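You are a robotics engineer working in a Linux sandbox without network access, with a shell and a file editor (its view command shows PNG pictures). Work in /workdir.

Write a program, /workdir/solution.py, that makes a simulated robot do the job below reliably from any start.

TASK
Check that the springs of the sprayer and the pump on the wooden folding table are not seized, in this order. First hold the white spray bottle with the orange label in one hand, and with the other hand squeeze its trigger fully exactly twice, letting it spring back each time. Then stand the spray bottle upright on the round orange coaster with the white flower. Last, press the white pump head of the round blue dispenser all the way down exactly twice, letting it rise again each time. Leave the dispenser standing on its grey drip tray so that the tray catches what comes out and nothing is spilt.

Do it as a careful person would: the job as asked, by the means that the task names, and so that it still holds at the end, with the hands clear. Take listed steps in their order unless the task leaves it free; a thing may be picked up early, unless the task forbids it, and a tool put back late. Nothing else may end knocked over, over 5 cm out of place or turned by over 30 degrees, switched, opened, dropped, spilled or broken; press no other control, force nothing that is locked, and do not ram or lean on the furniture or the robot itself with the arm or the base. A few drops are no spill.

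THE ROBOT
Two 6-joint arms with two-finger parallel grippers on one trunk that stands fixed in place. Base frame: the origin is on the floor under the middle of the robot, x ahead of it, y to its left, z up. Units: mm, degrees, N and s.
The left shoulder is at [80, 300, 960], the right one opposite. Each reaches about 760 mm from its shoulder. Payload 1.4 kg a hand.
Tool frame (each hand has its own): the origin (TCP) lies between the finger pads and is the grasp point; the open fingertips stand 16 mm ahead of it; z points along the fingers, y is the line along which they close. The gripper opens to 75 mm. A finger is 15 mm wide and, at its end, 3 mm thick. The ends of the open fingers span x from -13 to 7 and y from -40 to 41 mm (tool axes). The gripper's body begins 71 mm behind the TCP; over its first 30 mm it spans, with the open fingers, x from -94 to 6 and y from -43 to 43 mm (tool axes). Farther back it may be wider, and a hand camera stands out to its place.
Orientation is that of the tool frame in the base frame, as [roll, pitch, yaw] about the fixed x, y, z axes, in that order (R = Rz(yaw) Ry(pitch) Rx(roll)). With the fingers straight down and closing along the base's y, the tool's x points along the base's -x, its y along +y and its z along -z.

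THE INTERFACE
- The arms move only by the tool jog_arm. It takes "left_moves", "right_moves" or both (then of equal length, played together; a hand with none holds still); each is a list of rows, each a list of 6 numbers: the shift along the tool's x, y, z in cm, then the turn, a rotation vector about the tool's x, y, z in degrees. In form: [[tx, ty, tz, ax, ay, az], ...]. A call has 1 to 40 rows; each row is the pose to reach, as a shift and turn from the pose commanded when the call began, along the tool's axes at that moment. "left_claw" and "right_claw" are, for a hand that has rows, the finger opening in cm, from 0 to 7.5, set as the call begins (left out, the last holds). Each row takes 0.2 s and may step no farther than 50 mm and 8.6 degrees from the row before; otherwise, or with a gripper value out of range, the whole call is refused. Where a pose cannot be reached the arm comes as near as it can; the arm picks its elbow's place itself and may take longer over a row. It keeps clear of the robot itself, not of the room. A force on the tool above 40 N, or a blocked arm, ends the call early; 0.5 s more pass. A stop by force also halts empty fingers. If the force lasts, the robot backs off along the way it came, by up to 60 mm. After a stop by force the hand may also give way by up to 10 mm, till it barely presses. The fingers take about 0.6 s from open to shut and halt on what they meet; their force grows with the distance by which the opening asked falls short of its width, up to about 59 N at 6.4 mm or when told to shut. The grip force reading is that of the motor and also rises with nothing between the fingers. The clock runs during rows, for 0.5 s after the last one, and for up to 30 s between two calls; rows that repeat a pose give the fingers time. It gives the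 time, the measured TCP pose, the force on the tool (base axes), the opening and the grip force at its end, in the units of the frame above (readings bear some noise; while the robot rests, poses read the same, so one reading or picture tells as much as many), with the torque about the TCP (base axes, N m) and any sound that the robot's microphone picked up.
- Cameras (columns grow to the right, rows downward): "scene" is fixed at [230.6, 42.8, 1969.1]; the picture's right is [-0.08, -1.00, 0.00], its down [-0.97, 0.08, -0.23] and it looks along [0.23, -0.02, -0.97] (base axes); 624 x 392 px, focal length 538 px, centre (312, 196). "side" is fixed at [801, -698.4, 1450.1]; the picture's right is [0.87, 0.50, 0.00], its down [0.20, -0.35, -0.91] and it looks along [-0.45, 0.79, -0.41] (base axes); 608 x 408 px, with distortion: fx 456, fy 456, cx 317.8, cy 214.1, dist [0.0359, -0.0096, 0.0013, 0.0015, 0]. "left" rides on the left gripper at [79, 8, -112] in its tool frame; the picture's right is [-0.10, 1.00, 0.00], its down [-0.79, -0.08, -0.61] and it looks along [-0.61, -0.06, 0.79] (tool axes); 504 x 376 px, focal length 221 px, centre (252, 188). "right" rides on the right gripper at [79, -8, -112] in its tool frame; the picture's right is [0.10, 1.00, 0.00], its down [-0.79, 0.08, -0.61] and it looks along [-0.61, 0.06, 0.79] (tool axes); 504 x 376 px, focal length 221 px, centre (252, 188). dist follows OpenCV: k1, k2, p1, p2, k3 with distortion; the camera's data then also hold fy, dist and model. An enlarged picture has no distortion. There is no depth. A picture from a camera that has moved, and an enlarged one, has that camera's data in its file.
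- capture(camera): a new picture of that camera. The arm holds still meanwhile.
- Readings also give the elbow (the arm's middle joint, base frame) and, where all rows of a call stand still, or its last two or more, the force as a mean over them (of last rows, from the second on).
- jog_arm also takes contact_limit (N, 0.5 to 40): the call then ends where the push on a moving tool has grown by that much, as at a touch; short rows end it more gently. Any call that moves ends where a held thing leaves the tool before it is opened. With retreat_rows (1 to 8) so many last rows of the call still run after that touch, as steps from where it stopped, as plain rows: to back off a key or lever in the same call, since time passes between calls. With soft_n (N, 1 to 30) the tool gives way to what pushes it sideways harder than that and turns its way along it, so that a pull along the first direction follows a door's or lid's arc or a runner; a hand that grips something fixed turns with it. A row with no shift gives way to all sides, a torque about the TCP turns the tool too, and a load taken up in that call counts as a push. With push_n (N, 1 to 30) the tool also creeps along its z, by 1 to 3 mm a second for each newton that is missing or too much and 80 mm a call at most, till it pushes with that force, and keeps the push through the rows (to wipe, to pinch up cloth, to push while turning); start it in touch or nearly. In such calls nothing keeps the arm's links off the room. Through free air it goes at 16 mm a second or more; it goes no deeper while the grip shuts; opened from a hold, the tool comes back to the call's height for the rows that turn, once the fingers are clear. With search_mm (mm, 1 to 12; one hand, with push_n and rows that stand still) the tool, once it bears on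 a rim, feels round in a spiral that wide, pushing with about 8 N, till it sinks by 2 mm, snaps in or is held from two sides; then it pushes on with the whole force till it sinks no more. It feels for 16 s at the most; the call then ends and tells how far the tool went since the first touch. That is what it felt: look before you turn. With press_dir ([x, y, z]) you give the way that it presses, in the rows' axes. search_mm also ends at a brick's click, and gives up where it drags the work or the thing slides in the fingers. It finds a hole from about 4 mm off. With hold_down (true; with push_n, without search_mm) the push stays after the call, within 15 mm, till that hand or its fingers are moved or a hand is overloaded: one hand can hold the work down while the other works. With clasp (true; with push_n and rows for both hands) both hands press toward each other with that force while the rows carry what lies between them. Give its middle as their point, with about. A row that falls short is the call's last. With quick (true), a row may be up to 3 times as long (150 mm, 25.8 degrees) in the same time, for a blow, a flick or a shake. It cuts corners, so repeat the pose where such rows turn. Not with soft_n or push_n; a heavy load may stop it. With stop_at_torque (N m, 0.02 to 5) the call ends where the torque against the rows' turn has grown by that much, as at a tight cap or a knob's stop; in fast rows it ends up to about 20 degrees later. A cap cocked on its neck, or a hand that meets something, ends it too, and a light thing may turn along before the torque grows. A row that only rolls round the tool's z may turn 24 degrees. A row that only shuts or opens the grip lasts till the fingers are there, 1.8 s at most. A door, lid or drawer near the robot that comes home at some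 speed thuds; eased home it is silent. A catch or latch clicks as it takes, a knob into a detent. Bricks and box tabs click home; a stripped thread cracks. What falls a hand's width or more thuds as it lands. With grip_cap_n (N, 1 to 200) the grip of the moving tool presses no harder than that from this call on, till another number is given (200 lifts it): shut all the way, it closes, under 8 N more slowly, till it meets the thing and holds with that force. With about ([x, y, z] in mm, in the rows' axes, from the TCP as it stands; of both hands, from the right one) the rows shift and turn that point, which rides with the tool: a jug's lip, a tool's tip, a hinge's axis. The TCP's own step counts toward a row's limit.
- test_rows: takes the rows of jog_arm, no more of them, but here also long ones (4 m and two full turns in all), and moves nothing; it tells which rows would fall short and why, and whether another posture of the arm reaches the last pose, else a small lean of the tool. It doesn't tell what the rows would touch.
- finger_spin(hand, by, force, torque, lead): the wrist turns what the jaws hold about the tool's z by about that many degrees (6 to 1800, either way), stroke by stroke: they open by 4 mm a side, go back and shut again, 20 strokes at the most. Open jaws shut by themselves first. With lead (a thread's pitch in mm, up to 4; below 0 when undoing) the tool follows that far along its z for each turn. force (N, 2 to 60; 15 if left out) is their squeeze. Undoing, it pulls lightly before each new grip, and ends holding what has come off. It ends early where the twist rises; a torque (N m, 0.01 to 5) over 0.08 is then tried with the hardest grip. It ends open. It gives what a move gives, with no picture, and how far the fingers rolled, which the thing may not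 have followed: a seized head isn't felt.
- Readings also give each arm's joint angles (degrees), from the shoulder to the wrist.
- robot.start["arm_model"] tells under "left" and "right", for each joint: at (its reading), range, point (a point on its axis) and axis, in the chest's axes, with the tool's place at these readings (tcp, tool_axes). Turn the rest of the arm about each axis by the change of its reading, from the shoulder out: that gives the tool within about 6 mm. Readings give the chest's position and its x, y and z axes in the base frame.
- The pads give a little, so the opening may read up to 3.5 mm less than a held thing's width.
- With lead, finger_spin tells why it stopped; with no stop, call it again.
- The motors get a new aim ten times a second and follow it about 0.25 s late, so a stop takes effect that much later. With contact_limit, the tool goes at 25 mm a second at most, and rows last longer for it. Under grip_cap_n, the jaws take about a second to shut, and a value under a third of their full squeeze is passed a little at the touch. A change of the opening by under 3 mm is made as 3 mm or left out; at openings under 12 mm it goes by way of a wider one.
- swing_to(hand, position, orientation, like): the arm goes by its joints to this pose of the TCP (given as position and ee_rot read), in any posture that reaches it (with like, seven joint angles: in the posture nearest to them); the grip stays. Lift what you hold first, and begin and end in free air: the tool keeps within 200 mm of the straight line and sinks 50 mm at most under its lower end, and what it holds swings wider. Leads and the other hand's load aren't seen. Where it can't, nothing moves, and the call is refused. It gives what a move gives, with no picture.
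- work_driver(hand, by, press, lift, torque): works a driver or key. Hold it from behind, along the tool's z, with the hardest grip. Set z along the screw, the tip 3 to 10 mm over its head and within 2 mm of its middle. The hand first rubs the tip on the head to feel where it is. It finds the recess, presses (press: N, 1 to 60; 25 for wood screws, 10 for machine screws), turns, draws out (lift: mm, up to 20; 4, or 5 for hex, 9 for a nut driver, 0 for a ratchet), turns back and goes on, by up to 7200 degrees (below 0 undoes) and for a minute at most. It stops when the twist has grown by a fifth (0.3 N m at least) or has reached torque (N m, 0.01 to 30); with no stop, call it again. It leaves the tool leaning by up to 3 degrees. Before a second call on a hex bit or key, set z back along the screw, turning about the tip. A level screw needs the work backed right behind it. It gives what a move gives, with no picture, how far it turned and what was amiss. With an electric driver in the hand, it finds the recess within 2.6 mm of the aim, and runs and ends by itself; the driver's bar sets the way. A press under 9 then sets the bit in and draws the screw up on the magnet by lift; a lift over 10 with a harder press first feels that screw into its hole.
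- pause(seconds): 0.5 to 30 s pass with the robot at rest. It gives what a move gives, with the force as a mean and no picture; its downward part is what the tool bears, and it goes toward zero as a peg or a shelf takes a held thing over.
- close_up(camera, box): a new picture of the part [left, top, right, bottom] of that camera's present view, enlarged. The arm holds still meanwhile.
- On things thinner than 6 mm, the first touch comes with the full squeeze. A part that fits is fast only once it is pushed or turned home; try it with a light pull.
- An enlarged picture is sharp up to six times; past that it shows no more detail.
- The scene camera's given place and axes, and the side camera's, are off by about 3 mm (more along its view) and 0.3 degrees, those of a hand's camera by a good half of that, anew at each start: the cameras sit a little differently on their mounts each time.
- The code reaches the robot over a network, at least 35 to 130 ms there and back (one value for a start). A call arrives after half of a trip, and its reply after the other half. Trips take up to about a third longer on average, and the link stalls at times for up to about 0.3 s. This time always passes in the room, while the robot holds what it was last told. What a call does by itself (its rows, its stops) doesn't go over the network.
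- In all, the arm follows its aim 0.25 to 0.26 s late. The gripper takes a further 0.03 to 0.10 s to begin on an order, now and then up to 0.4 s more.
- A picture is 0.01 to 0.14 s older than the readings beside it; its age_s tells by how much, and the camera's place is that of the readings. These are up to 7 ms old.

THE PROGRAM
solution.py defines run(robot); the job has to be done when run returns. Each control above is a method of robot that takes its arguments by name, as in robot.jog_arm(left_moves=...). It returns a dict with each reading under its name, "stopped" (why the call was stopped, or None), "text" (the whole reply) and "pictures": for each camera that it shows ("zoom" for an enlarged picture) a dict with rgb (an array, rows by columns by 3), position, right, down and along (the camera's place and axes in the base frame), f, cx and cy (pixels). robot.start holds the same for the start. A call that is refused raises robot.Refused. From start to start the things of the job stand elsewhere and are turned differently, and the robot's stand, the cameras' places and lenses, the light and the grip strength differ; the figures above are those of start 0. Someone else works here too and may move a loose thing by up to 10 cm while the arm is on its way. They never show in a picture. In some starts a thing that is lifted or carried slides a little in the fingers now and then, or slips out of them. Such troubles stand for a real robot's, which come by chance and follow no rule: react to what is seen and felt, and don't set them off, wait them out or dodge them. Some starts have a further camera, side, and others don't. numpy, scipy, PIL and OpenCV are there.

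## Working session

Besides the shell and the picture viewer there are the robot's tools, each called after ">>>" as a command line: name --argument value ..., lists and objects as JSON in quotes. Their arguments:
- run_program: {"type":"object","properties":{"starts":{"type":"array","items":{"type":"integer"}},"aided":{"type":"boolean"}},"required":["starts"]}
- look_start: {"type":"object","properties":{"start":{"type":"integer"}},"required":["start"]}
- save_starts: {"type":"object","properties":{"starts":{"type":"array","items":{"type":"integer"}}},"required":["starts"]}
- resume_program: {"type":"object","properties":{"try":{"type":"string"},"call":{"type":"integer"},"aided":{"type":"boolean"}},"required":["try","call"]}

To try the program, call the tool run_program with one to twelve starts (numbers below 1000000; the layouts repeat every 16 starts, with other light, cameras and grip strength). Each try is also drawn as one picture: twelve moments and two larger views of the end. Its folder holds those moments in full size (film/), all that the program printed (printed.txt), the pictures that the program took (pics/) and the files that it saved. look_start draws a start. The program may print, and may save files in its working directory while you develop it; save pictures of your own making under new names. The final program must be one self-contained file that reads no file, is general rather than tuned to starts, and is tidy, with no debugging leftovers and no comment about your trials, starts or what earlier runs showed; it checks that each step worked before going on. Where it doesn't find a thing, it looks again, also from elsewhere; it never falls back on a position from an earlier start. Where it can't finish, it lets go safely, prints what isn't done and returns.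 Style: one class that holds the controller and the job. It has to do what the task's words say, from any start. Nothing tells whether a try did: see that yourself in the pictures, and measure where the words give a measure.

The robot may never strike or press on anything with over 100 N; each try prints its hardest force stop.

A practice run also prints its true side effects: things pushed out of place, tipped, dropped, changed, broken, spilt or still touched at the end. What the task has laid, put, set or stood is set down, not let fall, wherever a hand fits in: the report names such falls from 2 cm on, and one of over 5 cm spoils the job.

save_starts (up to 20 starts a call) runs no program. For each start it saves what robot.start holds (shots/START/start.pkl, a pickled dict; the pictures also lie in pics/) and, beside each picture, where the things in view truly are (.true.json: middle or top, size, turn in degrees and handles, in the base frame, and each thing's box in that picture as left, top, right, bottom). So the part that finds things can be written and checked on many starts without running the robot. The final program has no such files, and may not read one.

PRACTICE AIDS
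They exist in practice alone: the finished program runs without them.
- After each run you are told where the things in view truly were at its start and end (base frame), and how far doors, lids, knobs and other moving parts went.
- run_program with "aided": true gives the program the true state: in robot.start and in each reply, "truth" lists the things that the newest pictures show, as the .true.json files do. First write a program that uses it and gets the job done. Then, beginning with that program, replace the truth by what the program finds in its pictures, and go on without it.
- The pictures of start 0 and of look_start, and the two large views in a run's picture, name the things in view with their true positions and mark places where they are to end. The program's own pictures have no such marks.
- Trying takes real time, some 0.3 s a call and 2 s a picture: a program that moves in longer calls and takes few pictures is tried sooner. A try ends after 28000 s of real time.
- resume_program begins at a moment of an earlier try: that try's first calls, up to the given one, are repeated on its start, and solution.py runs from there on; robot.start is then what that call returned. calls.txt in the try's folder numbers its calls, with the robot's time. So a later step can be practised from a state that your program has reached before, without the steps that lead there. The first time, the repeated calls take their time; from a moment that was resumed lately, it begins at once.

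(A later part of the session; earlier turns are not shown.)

View /workdir/pics/a.png

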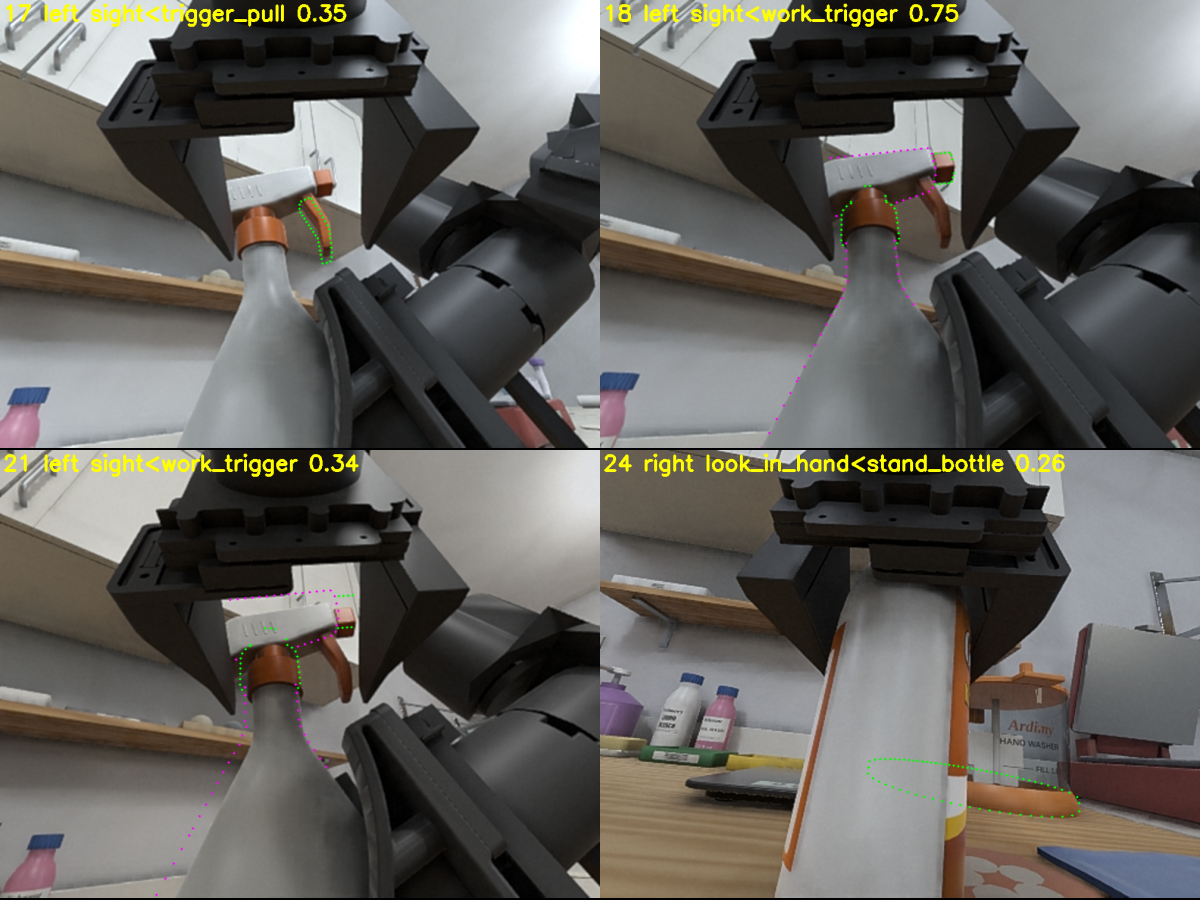

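```bash
cd /workdir && wc -l src/*.py && cat src/a_vision.py
```

```text
  367 src/a_vision.py
  703 src/b_job.py
   74 src/z_dev.py
 1144 total
"""Works the trigger of the spray bottle twice, stands the bottle on the coaster
and presses the pump of the dispenser twice.

Things are found by fitting the outlines of solid models to the pictures. The fixed
cameras tell where they stand; the hand cameras correct the arms on the way there.
A pose is a pair (position in mm, rotation matrix); angles are in degrees.
"""
import cv2
import numpy as np
from scipy.spatial import ConvexHull
from scipy.spatial.transform import Rotation

TABLE = 880.0
UP = np.array([0.0, 0.0, 1.0])
WHITE, ORANGE, BLUE, EDGE = range(4)


# ---------------------------------------------------------------- geometry

def unit(v):
    return v / (np.linalg.norm(v, axis=-1, keepdims=True) + 1e-9)


def ramp(value, low, high):
    return np.clip((value - low) / (high - low), 0, 1)


def wrap(angle):
    return (angle + 180) % 360 - 180


def turn(vector):
    return Rotation.from_rotvec(vector, degrees=True).as_matrix()


def turn_of(matrix):
    return Rotation.from_matrix(matrix).as_rotvec(degrees=True)


def heading_of(direction):
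    return np.degrees(np.arctan2(direction[1], direction[0]))


def level(heading):
    return turn(heading * UP)[:, 0]


def pointing(heading, tilt):
    """Tool axes with the fingers along the heading, tilted down, closing level."""
    return turn(heading * UP) @ turn([0, 90 + tilt, 0])


def chain(a, b):
    return a[0] + a[1] @ b[0], a[1] @ b[1]


def invert(pose):
    return -pose[1].T @ pose[0], pose[1].T


def shifted(pose, by):
    return pose[0] + by, pose[1]


def placed(pose, points):
    return np.asarray(points) @ np.swapaxes(pose[1], -1, -2) + pose[0]


def between(a, b, part):
    return a[0] + part * (b[0] - a[0]), turn(part * turn_of(b[1] @ a[1].T)) @ a[1]


def gap(a, b):
    """Distance and angle between two poses."""
    return np.linalg.norm(a[0] - b[0]), np.linalg.norm(turn_of(a[1].T @ b[1]))


# ---------------------------------------------------------------- models of the things

def lathe(*rings):
    """Points of rings (height, radius) or (height, half length, half width, squareness)."""
    a = np.linspace(0, 2 * np.pi, 32, endpoint=False)
    points = []
    for z, rx, *oval in rings:
        ry, e = oval or (rx, 2)
        k = (abs(np.cos(a)) ** e + abs(np.sin(a)) ** e) ** (-1 / e)
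        points.append(np.c_[rx * k * np.cos(a), ry * k * np.sin(a), np.full(len(a), z)])
    return np.vstack(points)


def slab(half, bevel, *corners):
    """Points of a bevelled plate with these (x, z) corners."""
    corners = np.array(corners, float)
    sides = unit(np.roll(corners, -1, 0) - corners)
    inner = corners + bevel * unit(sides - np.roll(sides, 1, 0))
    return np.array([(x, side * y, z) for ring, y in ((corners, half - bevel), (inner, half))
                     for x, z in ring for side in (-1, 1)])


def tube(radius, a, b):
    """Points of a tube between two (x, z) places."""
    ring = lathe((0, radius)) @ turn([0, 90 - heading_of(np.subtract(b, a)), 0]).T
    return np.vstack([ring + (x, 0, z) for x, z in (a, b)])


def label(side, half, low, high):
    """Points on the border of one of the bottle's labels, and the way out of it at each."""
    def wall(x):
        return side * 29 * (1 - abs(x / 53) ** 2.71) ** (1 / 2.71)
    border = [((x, wall(x), z), (0, 0, way)) for x in np.linspace(4 - half, half - 4, 14)
              for z, way in ((low, -1), (high, 1))]
    border += [((x, wall(x), z), (0.01 * x, wall(1.01 * x) - wall(x), 0))
               for x in (-half, half) for z in np.linspace(low + 4, high - 4, 14)]
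    points, ways = np.array(border).transpose(1, 0, 2)
    return points, unit(ways)


def model(parts, marks=(), labels=()):
    """Convex parts (colour, points), telling spots (colour, point) and labels."""
    faces = [np.unique(ConvexHull(points).equations.round(5), axis=0) for _, points in parts]
    return dict(parts=parts, faces=faces, marks=marks, labels=labels)


def bottle_model():
    """The spray bottle and its trigger alone: foot at the origin, nozzle along -x."""
    rings = [(0, 48.7, 27.7, 2.71), (5, 53, 29, 2.71), (100, 53, 29, 2.71), (110, 49.5, 27, 2.71),
             (120, 44.7, 24.3, 2.5), (140, 34.3, 21, 2.3), (160, 23.6, 20.5, 2.1),
             (172, 17.1, 16.9, 2), (181, 13.8), (206.4, 13.8)]
    trigger = [(ORANGE, slab(6.8, 1, (-39.6, 247), (-31, 244), (-39.7, 217.8), (-47.1, 218.8))),
               (ORANGE, slab(6.8, 1, (-47.1, 219.8), (-39.7, 219.8), (-38.6, 199.1), (-43.9, 199.1)))]
    parts = [(EDGE, lathe(*rings[:3])), (WHITE, lathe(*rings[2:6])), (WHITE, lathe(*rings[5:8])),
             (WHITE, lathe(*rings[7:9])), (WHITE, lathe(*rings[8:])),
             (ORANGE, lathe((206.4, 16.5), (223.8, 16.5), (225.8, 14.5))),
             (ORANGE, lathe((225.8, 11), (238, 11))),
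             (WHITE, slab(12.1, 2.5, (-44.2, 246.8), (-44.2, 266), (-42.2, 268), (24, 264.3),
                          (29.3, 262), (34, 252), (17, 235), (-11, 236.7))),
             (WHITE, slab(12.1, 2.5, (33, 255), (39.9, 231), (38.4, 225.3), (34.4, 224.3), (15, 236))),
             (ORANGE, slab(7.8, 1, (-57.8, 250.1), (-57.8, 265.2), (-44.2, 265.2), (-44.2, 250.1)))]
    marks = [(WHITE, (0, 0, 130)), (WHITE, (0, 0, 262)), (ORANGE, (-48, 0, 255))]
    labels = [label(-1, 49.1, 8.3, 97.1), label(1, 45.3, 14.9, 84.5)]
    return model(parts + trigger, marks, labels), model(parts), model(trigger)


def dispenser_model():
    """The dispenser, its body, its head, and all with the tray: origin on the table, spout along x."""
    body = [(BLUE, lathe((30, 55.9), (37.5, 62), (129.6, 62), (160.9, 19.9))),
            (BLUE, lathe((160.9, 19.9), (169.8, 19.9)))]
    stem = [(WHITE, lathe((169.8, 6), (194.8, 6)))]
    head = [(WHITE, lathe((194.8, 20), (203, 20), (205, 18))), (WHITE, tube(4.8, (18, 198.9), (103.8, 197.7))),
            (WHITE, tube(4.8, (103.8, 197.7), (112.3, 182.9)))]
    marks = [(BLUE, (0, 0, 100)), (BLUE, (0, 0, 135)), (WHITE, (0, 0, 200)), (WHITE, (70, 0, 199))]
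    tray = [(EDGE, np.array([(x, y, z) for x in (-65, 115) for y in (-60, 60) for z in (0.0, 30.0)]))]
    return model(body + stem + head, marks), model(body), model(head), model(body + stem + head + tray)


def gripper_model(width):
    """The fingers, the palm and the motor of a hand, in its tool frame."""
    corners = [(7.5, 17, 3.5), (-6, 17, 3.5), (7.5, -50, 27), (-53, -40, 20),
               (-94, -58, 30), (-94, -71, 30), (7.5, -71, 30)]
    finger = np.array([(x, width / 2 + y, z) for x, z, thickness in corners for y in (-1, thickness)])
    palm = np.array([(x, y, z) for x in (-94, 8) for y in (-46, 46) for z in (-101.0, -68.0)])
    motor = lathe((-200, 36), (-101, 36)) - (44, 0, 0)
    return model([(EDGE, part) for part in (finger, finger * (1, -1, 1), palm, motor)])


BOTTLE, BOTTLE_BODY, TRIGGER = bottle_model()
DISPENSER, DISPENSER_BODY, PUMP_HEAD, DISPENSER_ON_TRAY = dispenser_model()
COASTER = model([(ORANGE, lathe((0, 47.5), (4.5, 47.5)))],
                [(WHITE, (0, 15, 5))] + [(ORANGE, 40 * level(a) + 5 * UP) for a in range(0, 360, 90)])
THINGS = {"bottle": BOTTLE, "coaster": COASTER, "dispenser": DISPENSER}
TRIGGER_PIVOT = np.array([-33.0, 0.0, 248.0])
PUMP_TOP, PUMP_STROKE = 205.0, 18.0


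def entries(shape, eye, points):
    """For each part, how far along the rays from the eye to the points they enter it."""
    found = []
    for faces in shape["faces"]:
        slope = (points - eye) @ faces[:, :3].T
        reach = -(faces[:, :3] @ eye + faces[:, 3]) / np.where(abs(slope) < 1e-9, 1e-9, slope)
        enter, leave = np.where(slope < 0, reach, 0).max(1), np.where(slope >= 0, reach, np.inf).min(1)
        found.append(np.where(enter < leave, enter, np.inf))
    return np.array(found)


def outline(shape, pose, picture, spacing=3.0):
    """Points of the outline that the camera sees, the way outward and the colour inside."""
    eye = placed(invert(pose), picture["position"])
    pieces = []
    for index, (colour, points) in enumerate(shape["parts"]):
        ahead = unit(points.mean(0) - eye)
        across = unit(np.cross(ahead, (0.3, 0.5, 0.8)))
        rays = points - eye
        flat = rays @ np.c_[across, np.cross(ahead, across)] / np.maximum(rays @ ahead, 1)[:, None]
        rim = points[cv2.convexHull(flat.astype("f4"), returnPoints=False)[:, 0]]
        sides = np.roll(rim, -1, 0) - rim
        ways = unit(np.cross(sides, rim - eye))
        ways *= np.sign(((rim - points.mean(0)) * ways).sum(1))[:, None]
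        length = np.r_[0, np.cumsum(np.linalg.norm(np.cross(sides, unit(rim - eye)), axis=1))]
        step = spacing * (1 if colour == ORANGE else 1.5)
        at = np.arange(step / 2, length[-1], step)
        i = np.searchsorted(length, at) - 1
        part = (at - length[i]) / (length[i + 1] - length[i])
        pieces.append((rim[i] + sides[i] * part[:, None], ways[i], np.full(len(i), index)))
    points, ways, owner = map(np.concatenate, zip(*pieces))
    colours = np.array([colour for colour, _ in shape["parts"]])
    tints = np.where(colours == EDGE, WHITE, colours)
    inside, outside = entries(shape, eye, points - ways), entries(shape, eye, points + 1.5 * ways)
    contrast = (tints[outside.argmin(0)] != tints[owner]) & (outside.min(0) > 0.99)
    shown = (inside.argmin(0) == owner) & (np.isinf(outside.min(0)) | contrast)
    pieces = [(points[shown], ways[shown], colours[owner][shown])]
    for points, ways in shape["labels"]:
        rays = unit(points - eye)
        ways = ways - rays * (ways * rays).sum(1)[:, None]
        depth = (1 - entries(shape, eye, points).min(0)) * np.linalg.norm(points - eye, axis=1)
        shown = (depth < 2) & (np.linalg.norm(ways, axis=1) > 0.3)
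        pieces.append((points[shown], unit(ways[shown]), np.full(shown.sum(), ORANGE)))
    points, ways, colours = map(np.concatenate, zip(*pieces))
    shown = np.ones(len(points), bool)
    for other, where in picture["covers"]:
        inward = invert(where)
        rays = placed(inward, picture["position"]), placed(chain(inward, pose), points + 1.5 * ways)
        shown &= entries(other, *rays).min(0) > 1
    return points[shown], ways[shown], colours[shown]


# ---------------------------------------------------------------- pictures

def project(picture, points):
    """Pixel places and depths of points."""
    rays = points - picture["position"]
    depth = np.maximum(rays @ picture["along"], 1.0)
    flat = np.stack([rays @ picture["right"], rays @ picture["down"]], -1) / depth[..., None]
    return picture["f"] * flat + (picture["cx"] - 0.5, picture["cy"] - 0.5), depth


def developed(picture):
    """The picture without distortion, with maps: white, orange, blue, none, log red, green, blue."""
    rgb = np.ascontiguousarray(picture["rgb"])
    if picture.get("dist") is not None:
        lens, ideal = (np.array([[picture["f"], 0, picture["cx"] - 0.5], [0, fy, picture["cy"] - 0.5],
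                                 [0, 0, 1]]) for fy in (picture["fy"], picture["f"]))
        rgb = cv2.undistort(rgb, lens, np.array(picture["dist"], float), None, ideal)
    r, g, b = np.moveaxis(cv2.GaussianBlur(rgb.astype("f4"), (0, 0), 0.6) + 4, 2, 0)
    rg, gb = np.log(r / g), np.log(g / b)
    maps = [ramp(np.maximum(abs(rg + gb), 2 * abs(rg)), 0.42, 0.18) * ramp(g, 55, 105),
            ramp(rg, 0.24, 0.46) * ramp(gb, 0, 0.15) * ramp(r, 25, 40),
            ramp(-rg, 0.12, 0.4) * ramp(-gb, -0.05, 0.05) * ramp(b, 25, 40),
            0 * r, np.log(r + 25), np.log(g + 25), np.log(b + 25)]
    camera = {key: np.array(picture[key], float)
              for key in ("position", "right", "down", "along", "f", "cx", "cy")}
    return dict(camera, covers=[], rgb=rgb, maps=np.stack(maps, -1).astype("f4"))


def lookup(image, pixels):
    column, row = np.moveaxis(np.rint(pixels).astype(int), -1, 0)
    return image[row.clip(0, image.shape[0] - 1), column.clip(0, image.shape[1] - 1)]


def in_view(picture, pixels, border=3):
    size = np.array(picture["rgb"].shape[1::-1])
    return ((pixels > border) & (pixels < size - 1 - border)).all(-1)


def likeness(picture, maps, rim, places, turns, reach):
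    """For many poses, how well the colours change across the outline as they should."""
    points, ways, colours = rim
    inner, outer = (lookup(maps, project(picture, placed((places[:, None], turns), points + side * ways))[0])
                    for side in (-reach, reach))
    change = inner - outer
    tint = change[:, np.arange(len(colours)), colours] * np.where(colours == WHITE, 0.5, 1)
    edge = ramp(np.linalg.norm(change[..., 4:], axis=-1), 0.03, 0.4) * np.isin(colours, (WHITE, EDGE))
    return (tint + 0.5 * edge).mean(1)


def search(picture, shape, places, turns):
    """The likeliest poses of a thing among these places and turns, best first."""
    maps = cv2.GaussianBlur(picture["maps"], (0, 0), 1.0)
    tinted = cv2.dilate(maps[..., :3], np.ones((7, 7)))
    colours, marks = zip(*shape["marks"])
    found = []
    for rotation in turns:
        pixels = project(picture, placed((places[:, None], rotation), marks))[0]
        fitting = lookup(tinted, pixels)[:, np.arange(len(marks)), colours] > 0.5
        likely = places[(fitting & in_view(picture, pixels, 0)).all(1)]
        cells = (likely[:, :2] // 150) @ (1, 100)
        for cell in np.unique(cells):
            some = likely[cells == cell]
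            rim = outline(shape, (some.mean(0), rotation), picture, 5)
            scores = likeness(picture, maps, rim, some, rotation, 4) if len(rim[0]) else np.zeros(1)
            found.append((scores.max(), (some[scores.argmax()], rotation)))
    return [pose for score, pose in sorted(found, key=lambda f: -f[0]) if score > 0.12]


def edges(picture, rim, pose, span):
    """Seeks an edge across the outline at each of its points."""
    points, ways, colours = rim
    each = np.arange(len(points))
    pixels, depth = project(picture, placed(pose, points))
    normals = project(picture, placed(pose, points + ways))[0] - pixels
    size = np.maximum(1, 0.6 * np.linalg.norm(normals, axis=1))
    normals = unit(normals)
    steps = np.arange(-span - 3, span + 3.1, 0.5)
    lines = (pixels[:, None] + (size[:, None] * steps)[..., None] * normals[:, None]).astype("f4")
    rgb, tints = (cv2.remap(np.ascontiguousarray(image, "f4"), lines, None, cv2.INTER_LINEAR,
                            borderMode=cv2.BORDER_REPLICATE)
                  for image in (picture["rgb"], picture["maps"][..., :4]))

    def fall(values, *offsets):
        end = values.shape[1] - 6
        return sum(values[:, 6 - k:end - k] - values[:, 6 + k:end + k] for k in offsets) / len(offsets)

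    contrast = np.linalg.norm(fall(rgb, 1, 2), axis=2) / (rgb.mean((1, 2))[:, None] + 30)
    fitting = fall(tints[each, :, colours], 3, 5).clip(0, 1) + np.choose(colours, (0.4, 0.05, 0.05, 0.8))[:, None]
    steps = steps[6:-6]
    best = (np.sqrt(contrast) * fitting * np.exp(-0.5 * (steps / span) ** 2)).argmax(1)
    peak = np.maximum(contrast - 0.7 * contrast[each, best][:, None], 0) * (abs(steps - steps[best][:, None]) <= 1.5)
    seen = in_view(picture, pixels) & (depth > 20) & (rgb[:, :6].max((1, 2)) > 55)
    trust = seen * ramp(contrast[each, best], 0.03, 0.12) * np.minimum(fitting[each, best], 1)
    return pixels, normals, size, peak @ steps / (peak.sum(1) + 1e-9) * size, trust, seen


def freedom(turns, shifts, pose=None, frame=None):
    """Ways in which a pose may be off, about and along a frame's axes: columns of one sigma each."""
    ways = np.diag(np.r_[turns, shifts].astype(float))
    if frame is not None:
        ways = np.vstack([frame[1] @ ways[:3], frame[1] @ ways[3:]])
        ways[3:] += np.radians(np.cross(ways[:3].T, pose[0] - frame[0])).T
    return ways[:, ways.any(0)]


def fit(picture, shape, guess, ways, wide=False):
    """Fits a model: gives its pose, the share of its outline that is met, and the ways gone."""
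    def pose(x):
        twist = x @ ways.T
        return guess[0] + twist[..., 3:], turn(twist[..., :3]) @ guess[1]

    count = ways.shape[1]
    x, scatter, chance = np.zeros(count), 1.5 * np.eye(count), np.random.default_rng(0)
    for _ in range(10 if wide else 0):
        rim = outline(shape, pose(x), picture, 5)
        if len(rim[0]) < 8:
            return guess, 0.0, 0 * x
        tried = chance.multivariate_normal(x, scatter, 1000)
        places, turns = pose(tried)
        pixels, depth = project(picture, placed((places[:100, None], turns[:100]), rim[0][::8]))
        blur = np.clip(np.median(pixels.std(0)) / 4, 1, 6)
        reach = np.clip(blur * np.median(depth) / picture["f"], 1.5, 7)
        scores = likeness(picture, cv2.GaussianBlur(picture["maps"], (0, 0), blur), rim, places, turns, reach)
        best = tried[np.argsort((tried ** 2).sum(1) / 2 - 60 * scores / max(scores.max(), 0.02))[:50]]
        x, scatter = best.mean(0), np.cov(best.T) + 0.15 * scatter
    for span in (6, 4, 3, 2, 2):
        rim = outline(shape, pose(x), picture)
        if len(rim[0]) < 8:
            return guess, 0.0, 0 * x
        pixels, normals, size, off, trust, seen = edges(picture, rim, pose(x), span)
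        slopes = np.stack([((project(picture, placed(pose(x + 0.01 * way), rim[0]))[0] - pixels) * normals).sum(1)
                           for way in np.eye(count)], 1) / 0.01
        step = np.zeros(count)
        for _ in range(5):
            rest = (off - slopes @ step) / size
            weights = trust / (1 + (3 * rest / span) ** 2) / size ** 2
            step = np.linalg.solve(slopes.T @ (weights[:, None] * slopes) + np.eye(count),
                                   slopes.T @ (weights * off) - x)
        x = x + step
    met = (trust > 0.2) & (abs(rest) < 1.3)
    return pose(x), met.sum() / max(seen.sum(), 0.4 * len(seen)), x
```

```bash
cd /workdir && sed -n 1,420p src/b_job.py
```

```text
# ---------------------------------------------------------------- the robot and the job

# Boxes (low corner, high corner) that hold an open hand, in its tool frame.
HAND = np.array([((-20, -46, -5), (7, 46, 16)), ((-52, -60, -40), (7, 60, -5)),
                 ((-94, -72, -100), (7, 72, -40)), ((-94, -46, -270), (7, 46, -100)),
                 ((0, -32, -145), (104, 32, -95))], float)
FINGERTIP = np.array([7.0, 0.0, 14.0])
STIFFNESS = np.radians([80, 80, 80, 10, 10, 10])  # N m for a degree of each joint
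FRICTION = np.array([0.25, 0.75, 0.5, 0.45, 0.3, 0.3])  # degrees by which a joint usually trails
MOST_LAG = 196.0  # an arm that is farther from its command counts as blocked
LEAST_ELBOW = 22.0  # nearer to full stretch the arm is hard to steer
EASY_JOINTS = np.array([0.0, 40.0, 90.0, -20.0, 90.0, 0.0])
NO_ERROR = np.zeros(9)  # of an arm's six joints, then of its place
HOME = {"left": (np.array([340.0, 340.0, 1120.0]), pointing(0, 20)),
        "right": (np.array([340.0, -340.0, 1120.0]), pointing(0, 20))}
LOOKOUT = {"left": (np.array([340.0, 440.0, 1090.0]), pointing(-25, 50)),
           "right": (np.array([340.0, -440.0, 1090.0]), pointing(25, 50))}
OPEN = 7.5
CARRY = 18.0  # height at which the bottle travels, so that it stays upright if it slips
STEPS = 12  # steps of the job that may be begun, repeated ones included


class Job:
    """The controller of both arms and the steps of the job."""

    def __init__(self, robot):
        self.robot = robot
        self.state = robot.start
        self.cameras = {name: developed(picture) for name, picture in robot.start["pictures"].items()}
        self.arms = {hand: self.arm_model(hand) for hand in HOME}
        self.joints = {hand: self.read_joints(hand) for hand in HOME}
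        self.command = dict(self.joints)
        self.friction = {hand: FRICTION for hand in HOME}
        self.trail = {hand: np.zeros(6) for hand in HOME}  # what friction now takes of the command
        self.error = {hand: NO_ERROR for hand in HOME}
        self.astray = set()  # the hands whose command is known only roughly
        self.things = {}
        self.load = None  # the bottle's pose in the right hand
        self.opening = OPEN  # that frees the right hand from the bottle
        self.squeezes = 0
        self.presses = 0
        self.eased = False  # whether the spout has been brought clear of the tray's rim

    # ------------------------------------------------------------ kinematics

    def arm_model(self, hand):
        given = self.state["arm_model"][hand]
        chest = np.array(self.state["chest position"], float), np.array(self.state["chest axes"], float).T
        real = np.linalg.norm(given["axis"], axis=1) > 0.5
        tool = np.array(given["tcp"], float), Rotation.from_matrix(np.transpose(given["tool_axes"])).as_matrix()
        limits = np.array(given["range"], float)[real]
        limits[2, 0] = LEAST_ELBOW
        return dict(real=real, at=np.array(given["at"])[real], range=limits,
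                    points=placed(chest, given["point"])[real], tool=chain(chest, tool),
                    axes=unit(np.array(given["axis"])[real] @ chest[1].T))

    def forward(self, hand, joints):
        """The tool's pose, and its turn and shift for a degree of each joint."""
        arm = self.arms[hand]
        link, points, axes = (np.zeros(3), np.eye(3)), [], []
        for point, axis, rotation in zip(arm["points"], arm["axes"],
                                         turn(arm["axes"] * (joints - arm["at"])[:, None])):
            points.append(placed(link, point))
            axes.append(link[1] @ axis)
            link = chain(link, (point - rotation @ point, rotation))
        tool = chain(link, arm["tool"])
        return tool, np.c_[axes, np.radians(np.cross(axes, tool[0] - points))].T

    def inverse(self, hand, pose, joints, margin=0.5, error=NO_ERROR):
        """Joint readings for a pose, and by how much they miss it."""
        low, high = self.arms[hand]["range"].T + np.outer((margin, -margin), (1, 1, 2.5, 1, 1, 1))
        weights = np.array([3.5, 3.5, 3.5, 1, 1, 1])
        for _ in range(30):
            tool, slopes = self.forward(hand, joints + error[:6])
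            miss = weights * np.r_[turn_of(pose[1] @ tool[1].T), pose[0] - error[6:] - tool[0]]
            if np.linalg.norm(miss) < 0.05:
                break
            slopes = weights[:, None] * slopes
            step = np.linalg.solve(slopes.T @ slopes + 0.01 * np.eye(6), slopes.T @ miss)
            joints = np.clip(joints + step / max(1, abs(step).max() / 20), low, high)
        return joints, np.linalg.norm(miss)

    def give(self, hand, joints, way=UP):
        """How far the command has to lead the soft joints for a newton this way at the fingertips."""
        tool, slopes = self.forward(hand, joints)
        levers = (np.degrees(slopes[3:].T) + np.cross(slopes[:3].T, tool[1] @ FINGERTIP)) @ way
        return levers / 1000 / STIFFNESS

    def borne(self, hand):
        """The weight that the hand bears; below zero, how hard it presses down."""
        give = self.give(hand, self.joints[hand])
        return (self.command[hand] - self.joints[hand] - self.trail[hand]) @ give / (give @ give)

    def reading(self, hand):
        return (np.array(self.state[hand + "_position"], float),
                Rotation.from_euler("xyz", self.state[hand + "_ee_rot"], degrees=True).as_matrix())

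    def read_joints(self, hand):
        joints = np.array(self.state[hand + "_joint angles"])[self.arms[hand]["real"]]
        return self.inverse(hand, self.reading(hand), joints, -7)[0]

    def pose(self, hand):
        """Where the hand truly is, by its readings and the errors that its camera has shown."""
        error = self.error[hand]
        return shifted(self.forward(hand, self.joints[hand] + error[:6])[0], error[6:])

    def heading(self, hand):
        return heading_of(self.pose(hand)[1][:, 2])

    def width(self, hand):
        return self.state[hand + "_gripper_width"]

    # ------------------------------------------------------------ motion

    def jog(self, hand, commands, claw=None, **options):
        """Takes one arm's command through these joint angles; tells why it was stopped, if it was."""
        start = invert(self.forward(hand, self.command[hand])[0])
        poses = [chain(start, self.forward(hand, joints)[0]) for joints in commands]
        options[hand + "_moves"] = [np.r_[shift / 10, turn_of(rotation)].tolist() for shift, rotation in poses]
        if claw is not None:
            options[hand + "_claw"] = claw
        self.state = self.robot.jog_arm(**options)
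        before, self.joints = self.joints, {side: self.read_joints(side) for side in HOME}
        self.command[hand] = commands[-1]
        if self.state["stopped"]:  # a stop sets the commands of both arms to where they are
            self.command = {**before, hand: self.joints[hand]}
            self.trail, self.astray = {side: np.zeros(6) for side in HOME}, set(HOME)
        return self.state["stopped"]

    def glide(self, hand, pose, speed, force):
        """One straight move to a true pose, leading the joints by their friction and their load."""
        joints, start = self.joints[hand], self.pose(hand)
        before = self.borne(hand)
        after = before if force is None else force
        distance, angle = gap(start, pose)
        count = int(max(distance / speed, 6 * angle / speed, 12 * abs(after - before) / speed)) + 1
        path, gives = [joints], [self.give(hand, joints) * before]
        for part in np.arange(1, count + 1) / count:
            goal, miss = self.inverse(hand, between(start, pose, part), path[-1], error=self.error[hand])
            if miss > 20:
                raise RuntimeError(f"the {hand} hand cannot reach where it has to go")
            path.append(goal)
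            gives.append(self.give(hand, path[-1]) * (before + part * (after - before)))
        way = np.sign(path[-1] - joints) * (abs(path[-1] - joints) > 0.1)
        self.trail[hand] = np.where(way, way * self.friction[hand], self.command[hand] - joints - gives[0])
        commands = np.vstack([self.command[hand], np.add(path, gives)[1:] + self.trail[hand]])
        commands[:, 2] = np.maximum(commands[:, 2], LEAST_ELBOW - 3)
        rows = []
        for a, b in zip(commands, commands[1:]):
            distance, angle = gap(self.forward(hand, a)[0], self.forward(hand, b)[0])
            rows += list(np.linspace(a, b, int(max(distance / 46, angle / 8)) + 2)[1:])
        for first in range(0, len(rows), 40):
            if self.jog(hand, rows[first:first + 40]):
                raise RuntimeError(f"the {hand} arm was stopped: {self.state['stopped']}")
        rest = self.command[hand] - self.joints[hand] - self.give(hand, self.joints[hand]) * self.borne(hand)
        learnt = np.clip(way * rest, 0.3 * FRICTION, 2.2 * FRICTION)
        self.friction[hand] = self.friction[hand] + 0.7 * abs(way) * (learnt - self.friction[hand])
        self.trail[hand] = np.where(way, way * self.friction[hand], self.trail[hand])

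    def move(self, hand, pose, within=None, speed=30.0, force=None):
        """Moves to a true pose, bearing a force if one is given, and corrects till it is within so many mm."""
        self.glide(hand, pose, speed, force)
        for _ in range(3 if within else 0):
            if gap(self.pose(hand), pose)[0] < within:
                break
            self.glide(hand, pose, speed, None)

    def creep(self, hand, start, goal):
        """Follows a straight line in short steps, each of which makes good the error of the last."""
        count = int(gap(start, goal)[0] / 11) + 1
        for part in np.arange(1, count + 1) / count:
            self.glide(hand, between(start, goal, part), 5, None)

    def fingers(self, hand, opening, aside=np.zeros(3), **options):
        """Sets the opening while the hand goes along by a little; gives the width that the fingers reach."""
        joints = self.joints[hand]
        change = self.inverse(hand, shifted(self.forward(hand, joints)[0], aside), joints, -7)[0] - joints
        self.jog(hand, [self.command[hand] + change] * 5, opening, **options)
        return self.width(hand)

    def relax(self, hand):
        """In free air, sets the command anew to where the hand is, if its count may have gone astray."""
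        if self.load is None and (hand in self.astray or abs(self.command[hand] - self.joints[hand]).max() > 2.5):
            self.astray.discard(hand)
            position, orientation, like = (self.state[hand + key] for key in ("_position", "_ee_rot", "_joint angles"))
            self.state = self.robot.swing_to(hand=hand, position=position, orientation=orientation, like=like)
            self.command[hand], self.trail[hand] = self.joints[hand], np.zeros(6)
            self.joints = {side: self.read_joints(side) for side in HOME}

    # ------------------------------------------------------------ planning

    def hindrances(self, names):
        """Points on the things that a hand has to keep clear of."""
        points = [np.zeros((1, 3))]
        if "dispenser" in names:
            wall = lathe(*[(z, 62) for z in range(30, 140, 25)], (165, 25), (PUMP_TOP, 20))
            spout = [(x, 0, PUMP_TOP) for x in range(0, 120, 10)]
            tray = [(x, y, 30) for x in range(-65, 116, 20) for y in (-60, -30, 0, 30, 60)]
            points.append(placed(self.things["dispenser"], np.vstack([wall, spout, tray])))
        if "bottle" in names:
            points += [placed(self.things["bottle"], part) for _, part in BOTTLE["parts"]]
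        return np.vstack(points)

    def room(self, hand, poses, names=("dispenser",), margin=6.0):
        """The least room that the hand has on straight ways through these poses; none if out of reach."""
        points, joints, least = self.hindrances(names), EASY_JOINTS, np.inf
        steps = [poses[0]]
        for a, b in zip(poses, poses[1:]):
            distance, angle = gap(a, b)
            count = int(max(distance, 4 * angle) / 40) + 1
            steps += [between(a, b, (i + 1) / count) for i in range(count)]
        for pose in steps:
            local = placed(invert(pose), points)[:, None]
            least = min(least, np.linalg.norm(local - local.clip(HAND[:, 0], HAND[:, 1]), axis=-1).min())
            joints, miss = self.inverse(hand, pose, joints, margin, self.error[hand])
            if miss > 1 or least == 0:
                return 0.0
        return least

    def travel(self, hand, pose):
        """Takes an empty hand to a pose by a way that is clear."""
        start = self.pose(hand)
        high = [shifted(end, max(0, TABLE + 330 - end[0][2]) * UP) for end in (start, pose)]
        routes = [[], [HOME[hand]], high[:1], high[1:], high, [high[0], HOME[hand], high[1]]]
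        rooms = [min(30, self.room(hand, [start, *stops, pose], self.things, -3)) for stops in routes]
        if max(rooms) == 0:
            raise RuntimeError(f"there is no clear way for the {hand} hand")
        for stop in (*routes[np.argmax(rooms)], pose):
            self.move(hand, stop, speed=40, force=0)
            self.relax(hand)

    @staticmethod
    def lane(pose, heading, tilt, *stations):
        """Hand poses at (distance back along the heading, height) from a thing's foot."""
        return [(pose[0] - back * level(heading) + height * UP, pointing(heading, tilt))
                for back, height in stations]

    def can_lift(self, lane, margin, room):
        """Whether the right hand gets along a lane and up from its end."""
        return (self.room("right", lane, margin=margin) > room
                and self.room("right", [shifted(lane[-1], 25 * UP)], margin=margin) > room / 3)

    def body_lane(self, pose, margin, room):
        """The way of the right hand to the bottle's body, from one of its narrow sides."""
        for tilt, height in ((27, 50), (23, 58), (19, 67)):
            for side in (0, 180):
                heading = heading_of(pose[1][:, 0]) + side
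                lane = self.lane(pose, heading, tilt, (165, height + 65), (95, height + 10), (12, height))
                if abs(wrap(heading)) < 100 and self.can_lift(lane, margin, room):
                    return lane
        return None

    def neck_lane(self, pose, heading):
        """The way of the right hand to the bottle's neck, with one finger behind the trigger."""
        return self.lane(pose, heading, 10, (130, 205), (66, 192), (5, 192))

    @staticmethod
    def trigger_lane(pose, heading):
        """The way of the left hand to where it can pinch the trigger against the collar."""
        across = max((pose[1][:, 1], -pose[1][:, 1]), key=lambda way: way @ level(heading))
        axes = np.c_[-pose[1][:, 2], np.cross(pose[1][:, 2], across), across] @ turn([0, 6, 0])
        pinch = placed(pose, (-14, 0, 201))
        return [(pinch - back * across + rise * UP, axes) for back, rise in ((130, 15), (75, 0), (39, 0), (8, 0))]

    def strength(self, joints):
        """How hard the left hand can press down in a posture before its arm counts as blocked."""
        force, tool = 20.0, self.forward("left", joints)[0]
        for _ in range(3):
            force *= MOST_LAG / gap(tool, self.forward("left", joints - force * self.give("left", joints))[0])[0]
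        return force

    def pump_lane(self, pose):
        """The way of the left fingertips to the pump head, in a posture that can press hard."""
        spout, choices = heading_of(pose[1][:, 0]), []
        spot = shifted(pose, -3 * level(spout))
        stations = (60, PUMP_TOP + 15), (0, PUMP_TOP + 15), (0, PUMP_TOP - 25)
        for heading in range(-70, 30, 5):
            for tilt in range(6, 31, 4) if abs(wrap(heading - spout)) < 115 else ():
                tips = self.lane(spot, heading, 25, (135, PUMP_TOP + 10)) + self.lane(spot, heading, tilt, *stations)
                hands = [shifted(tip, -tip[1] @ FINGERTIP) for tip in tips]
                if self.room("left", hands, ("bottle",), 9) > 25:
                    force = self.strength(self.inverse("left", hands[-1], EASY_JOINTS)[0])
                    choices.append((min(force, 26) - 0.02 * abs(heading + 20) - 0.02 * abs(tilt - 18), hands[:3]))
        if not choices:
            raise RuntimeError("the pump cannot be reached")
        return max(choices, key=lambda choice: choice[0])[1]

    def foot_lane(self, pose):
        """The way of the left fingers, turned flat, to the dispenser's foot below the spout; or None."""
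        for tilt in (32, 28, 24):
            axes = pointing(heading_of(pose[1][:, 0]) + 90, tilt) @ turn([0, 0, 90])
            rise = np.tan(np.radians(tilt))
            tips = (20, -150, 120), (76, -62, 48 + 62 * rise), (73, 16, 45 - 16 * rise)
            lane = [(placed(pose, tip) - axes @ FINGERTIP, axes) for tip in tips]
            if self.room("left", lane, ("bottle",), 5) > 10:
                return lane
        return None

    def places(self):
        """Free places on the table for the bottle, the nearest first."""
        bottle, coaster, dispenser = (self.things[name][0] for name in THINGS)
        places = np.array([(bottle[0] - back, bottle[1] + left, TABLE)
                           for back in range(0, 161, 20) for left in range(-160, 161, 20)])
        places = places[(places[:, 0] >= min(bottle[0], coaster[0] + 20, dispenser[0] - 85))
                        & ((places[:, 0] <= dispenser[0]) | (places[:, 1] >= bottle[1]))]
        apart = np.linalg.norm((places[:, None] - self.hindrances(("dispenser",)))[..., :2], axis=-1).min(1)
        crowding = np.maximum(0, 80 - apart) + np.maximum(0, 105 - np.linalg.norm(places - coaster, axis=1))
        order = np.argsort(np.linalg.norm(places - bottle, axis=1) + 20 * crowding)
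        return places[order[apart[order] > 65]]

    # ------------------------------------------------------------ seeing

    def picture(self, camera, points=None):
        """A new picture; with points, enlarged to show them."""
        if points is None:
            return developed(self.robot.capture(camera=camera)["pictures"][camera])
        pixels = project(self.cameras[camera], points)[0]
        size = np.array(self.cameras[camera]["rgb"].shape[1::-1])
        half = size * np.clip(((np.ptp(pixels, axis=0) / 2 + 25) / size).max(), 0.15, 0.5)
        middle = np.clip((pixels.min(0) + pixels.max(0)) / 2, half, size - half)
        box = np.rint(np.r_[middle - half, middle + half]).astype(int).tolist()
        return developed(self.robot.close_up(camera=camera, box=box)["pictures"]["zoom"])

    def grippers(self):
        return [(gripper_model(self.width(hand)), self.pose(hand)) for hand in HOME]

    def corrected(self, hand, picture, covers=()):
        """A hand camera's picture with the place where that camera truly is."""
        change = chain(self.pose(hand), invert(self.reading(hand)))
        axes = {key: change[1] @ picture[key] for key in ("right", "down", "along")}
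        return dict(picture, position=placed(change, picture["position"]),
                    covers=[*self.grippers(), *covers], **axes)

    def look(self, camera, points=None):
        """A picture from any camera; a fixed one enlarges the points."""
        if camera in HOME:
            return self.corrected(camera, self.picture(camera))
        return dict(self.picture(camera, points), covers=self.grippers())

    def measure(self, name, guess, camera):
        """A thing's pose from a close look, or None if it isn't near the guess."""
        points = placed(guess, np.vstack([part for _, part in THINGS[name]["parts"]]))
        picture = self.look(camera, points)
        if name == "coaster" and "bottle" in self.things:
            picture["covers"].append((BOTTLE, self.things["bottle"]))
        ways = freedom((0, 0, 0), (12, 12, 0)) if name == "coaster" else freedom((0, 0, 8), (8, 8, 0))
        pose, met, _ = fit(picture, THINGS[name], guess, ways, True)
        return pose if met > 0.55 else None

    def locate(self, name, cameras=("scene", "side")):
        """Looks for a thing where it was last, then all over the table; None if it isn't seen."""
        grid = np.stack(np.meshgrid(np.arange(340, 900, 7.0), np.arange(-650, 500, 7.0), TABLE), -1).reshape(-1, 3)
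        turns = [turn(angle * UP) for angle in range(0, 360, 360 if name == "coaster" else 15)]
        for everywhere in (False, True) if name in self.things else (True,):
            for camera in (camera for camera in cameras if camera in self.cameras):
                guesses = search(self.look(camera), THINGS[name], grid, turns) if everywhere else [self.things[name]]
                for guess in guesses[:2]:
                    pose = self.measure(name, guess, camera)
                    if pose is not None:
                        return pose
        return None

    def find(self, name):
        """Finds a thing while the hands are at home, if need be with the arms aside and with their cameras."""
        pose = self.locate(name)
        if pose is None:
            for hand in HOME:
                self.travel(hand, LOOKOUT[hand])
            pose = self.locate(name) or self.locate(name, HOME)
            for hand in HOME:
                self.travel(hand, HOME[hand])
        if pose is None:
            raise RuntimeError(f"the {name} is not to be seen")
        self.things[name] = pose

    def confirm(self, name):
        """Makes sure that a thing has not gone elsewhere."""
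        pose = self.locate(name)
        if pose is not None and max(np.divide(gap(self.things[name], pose), (14, 6))) > 1:
            self.things[name] = pose
            raise RuntimeError(f"the {name} has been moved")

    def sight(self, hand, shape, pose, wide=False, picture=None, covers=()):
        """Learns where the hand truly is from how its camera sees a thing at a known pose."""
        picture, before = picture or self.picture(hand), self.error[hand]
        for scale in (1.0, 0.3) if wide else (0.3,):
            sigma = scale * np.r_[np.full(6, 2.0), np.full(3, 7.0)]
            tool, slopes = self.forward(hand, self.joints[hand] + self.error[hand][:6])
            slopes[3:] += np.radians(np.cross(slopes[:3].T, pose[0] - tool[0])).T
            ways = -np.c_[slopes, np.eye(6)[:, 3:]] * sigma
            fits = [fit(self.corrected(hand, picture, covers), shape, pose, ways, far) for far in (False, True)]
            _, met, gone = max(fits, key=lambda found: found[1])
            self.error[hand] = self.error[hand] + sigma * gone
        if met < 0.5:
            self.error[hand] = before
            raise RuntimeError(f"the {hand} hand does not see what it is going to")
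        return self.corrected(hand, picture)

    def enter(self, hand, shape, pose, lane):
        """Goes from the middle of a lane to its end, and tries again if the hand misses that."""
        for _ in range(3):
            self.creep(hand, lane[1], lane[2])
            if gap(self.pose(hand), lane[2])[0] < 5:
                return
            self.creep(hand, lane[2], lane[1])
            self.sight(hand, shape, pose)
        raise RuntimeError(f"the {hand} hand does not get to its place")

    def withdraw(self, hand):
        """Backs an empty hand straight away from what it is at, and takes it home."""
        start = self.pose(hand)
        if self.room(hand, [start], self.things, -7) < 25:
            self.move(hand, shifted(start, 4 * UP - 95 * level(self.heading(hand))), speed=15, force=0)
        self.travel(hand, HOME[hand])

    # ------------------------------------------------------------ the bottle

    def held(self):
```

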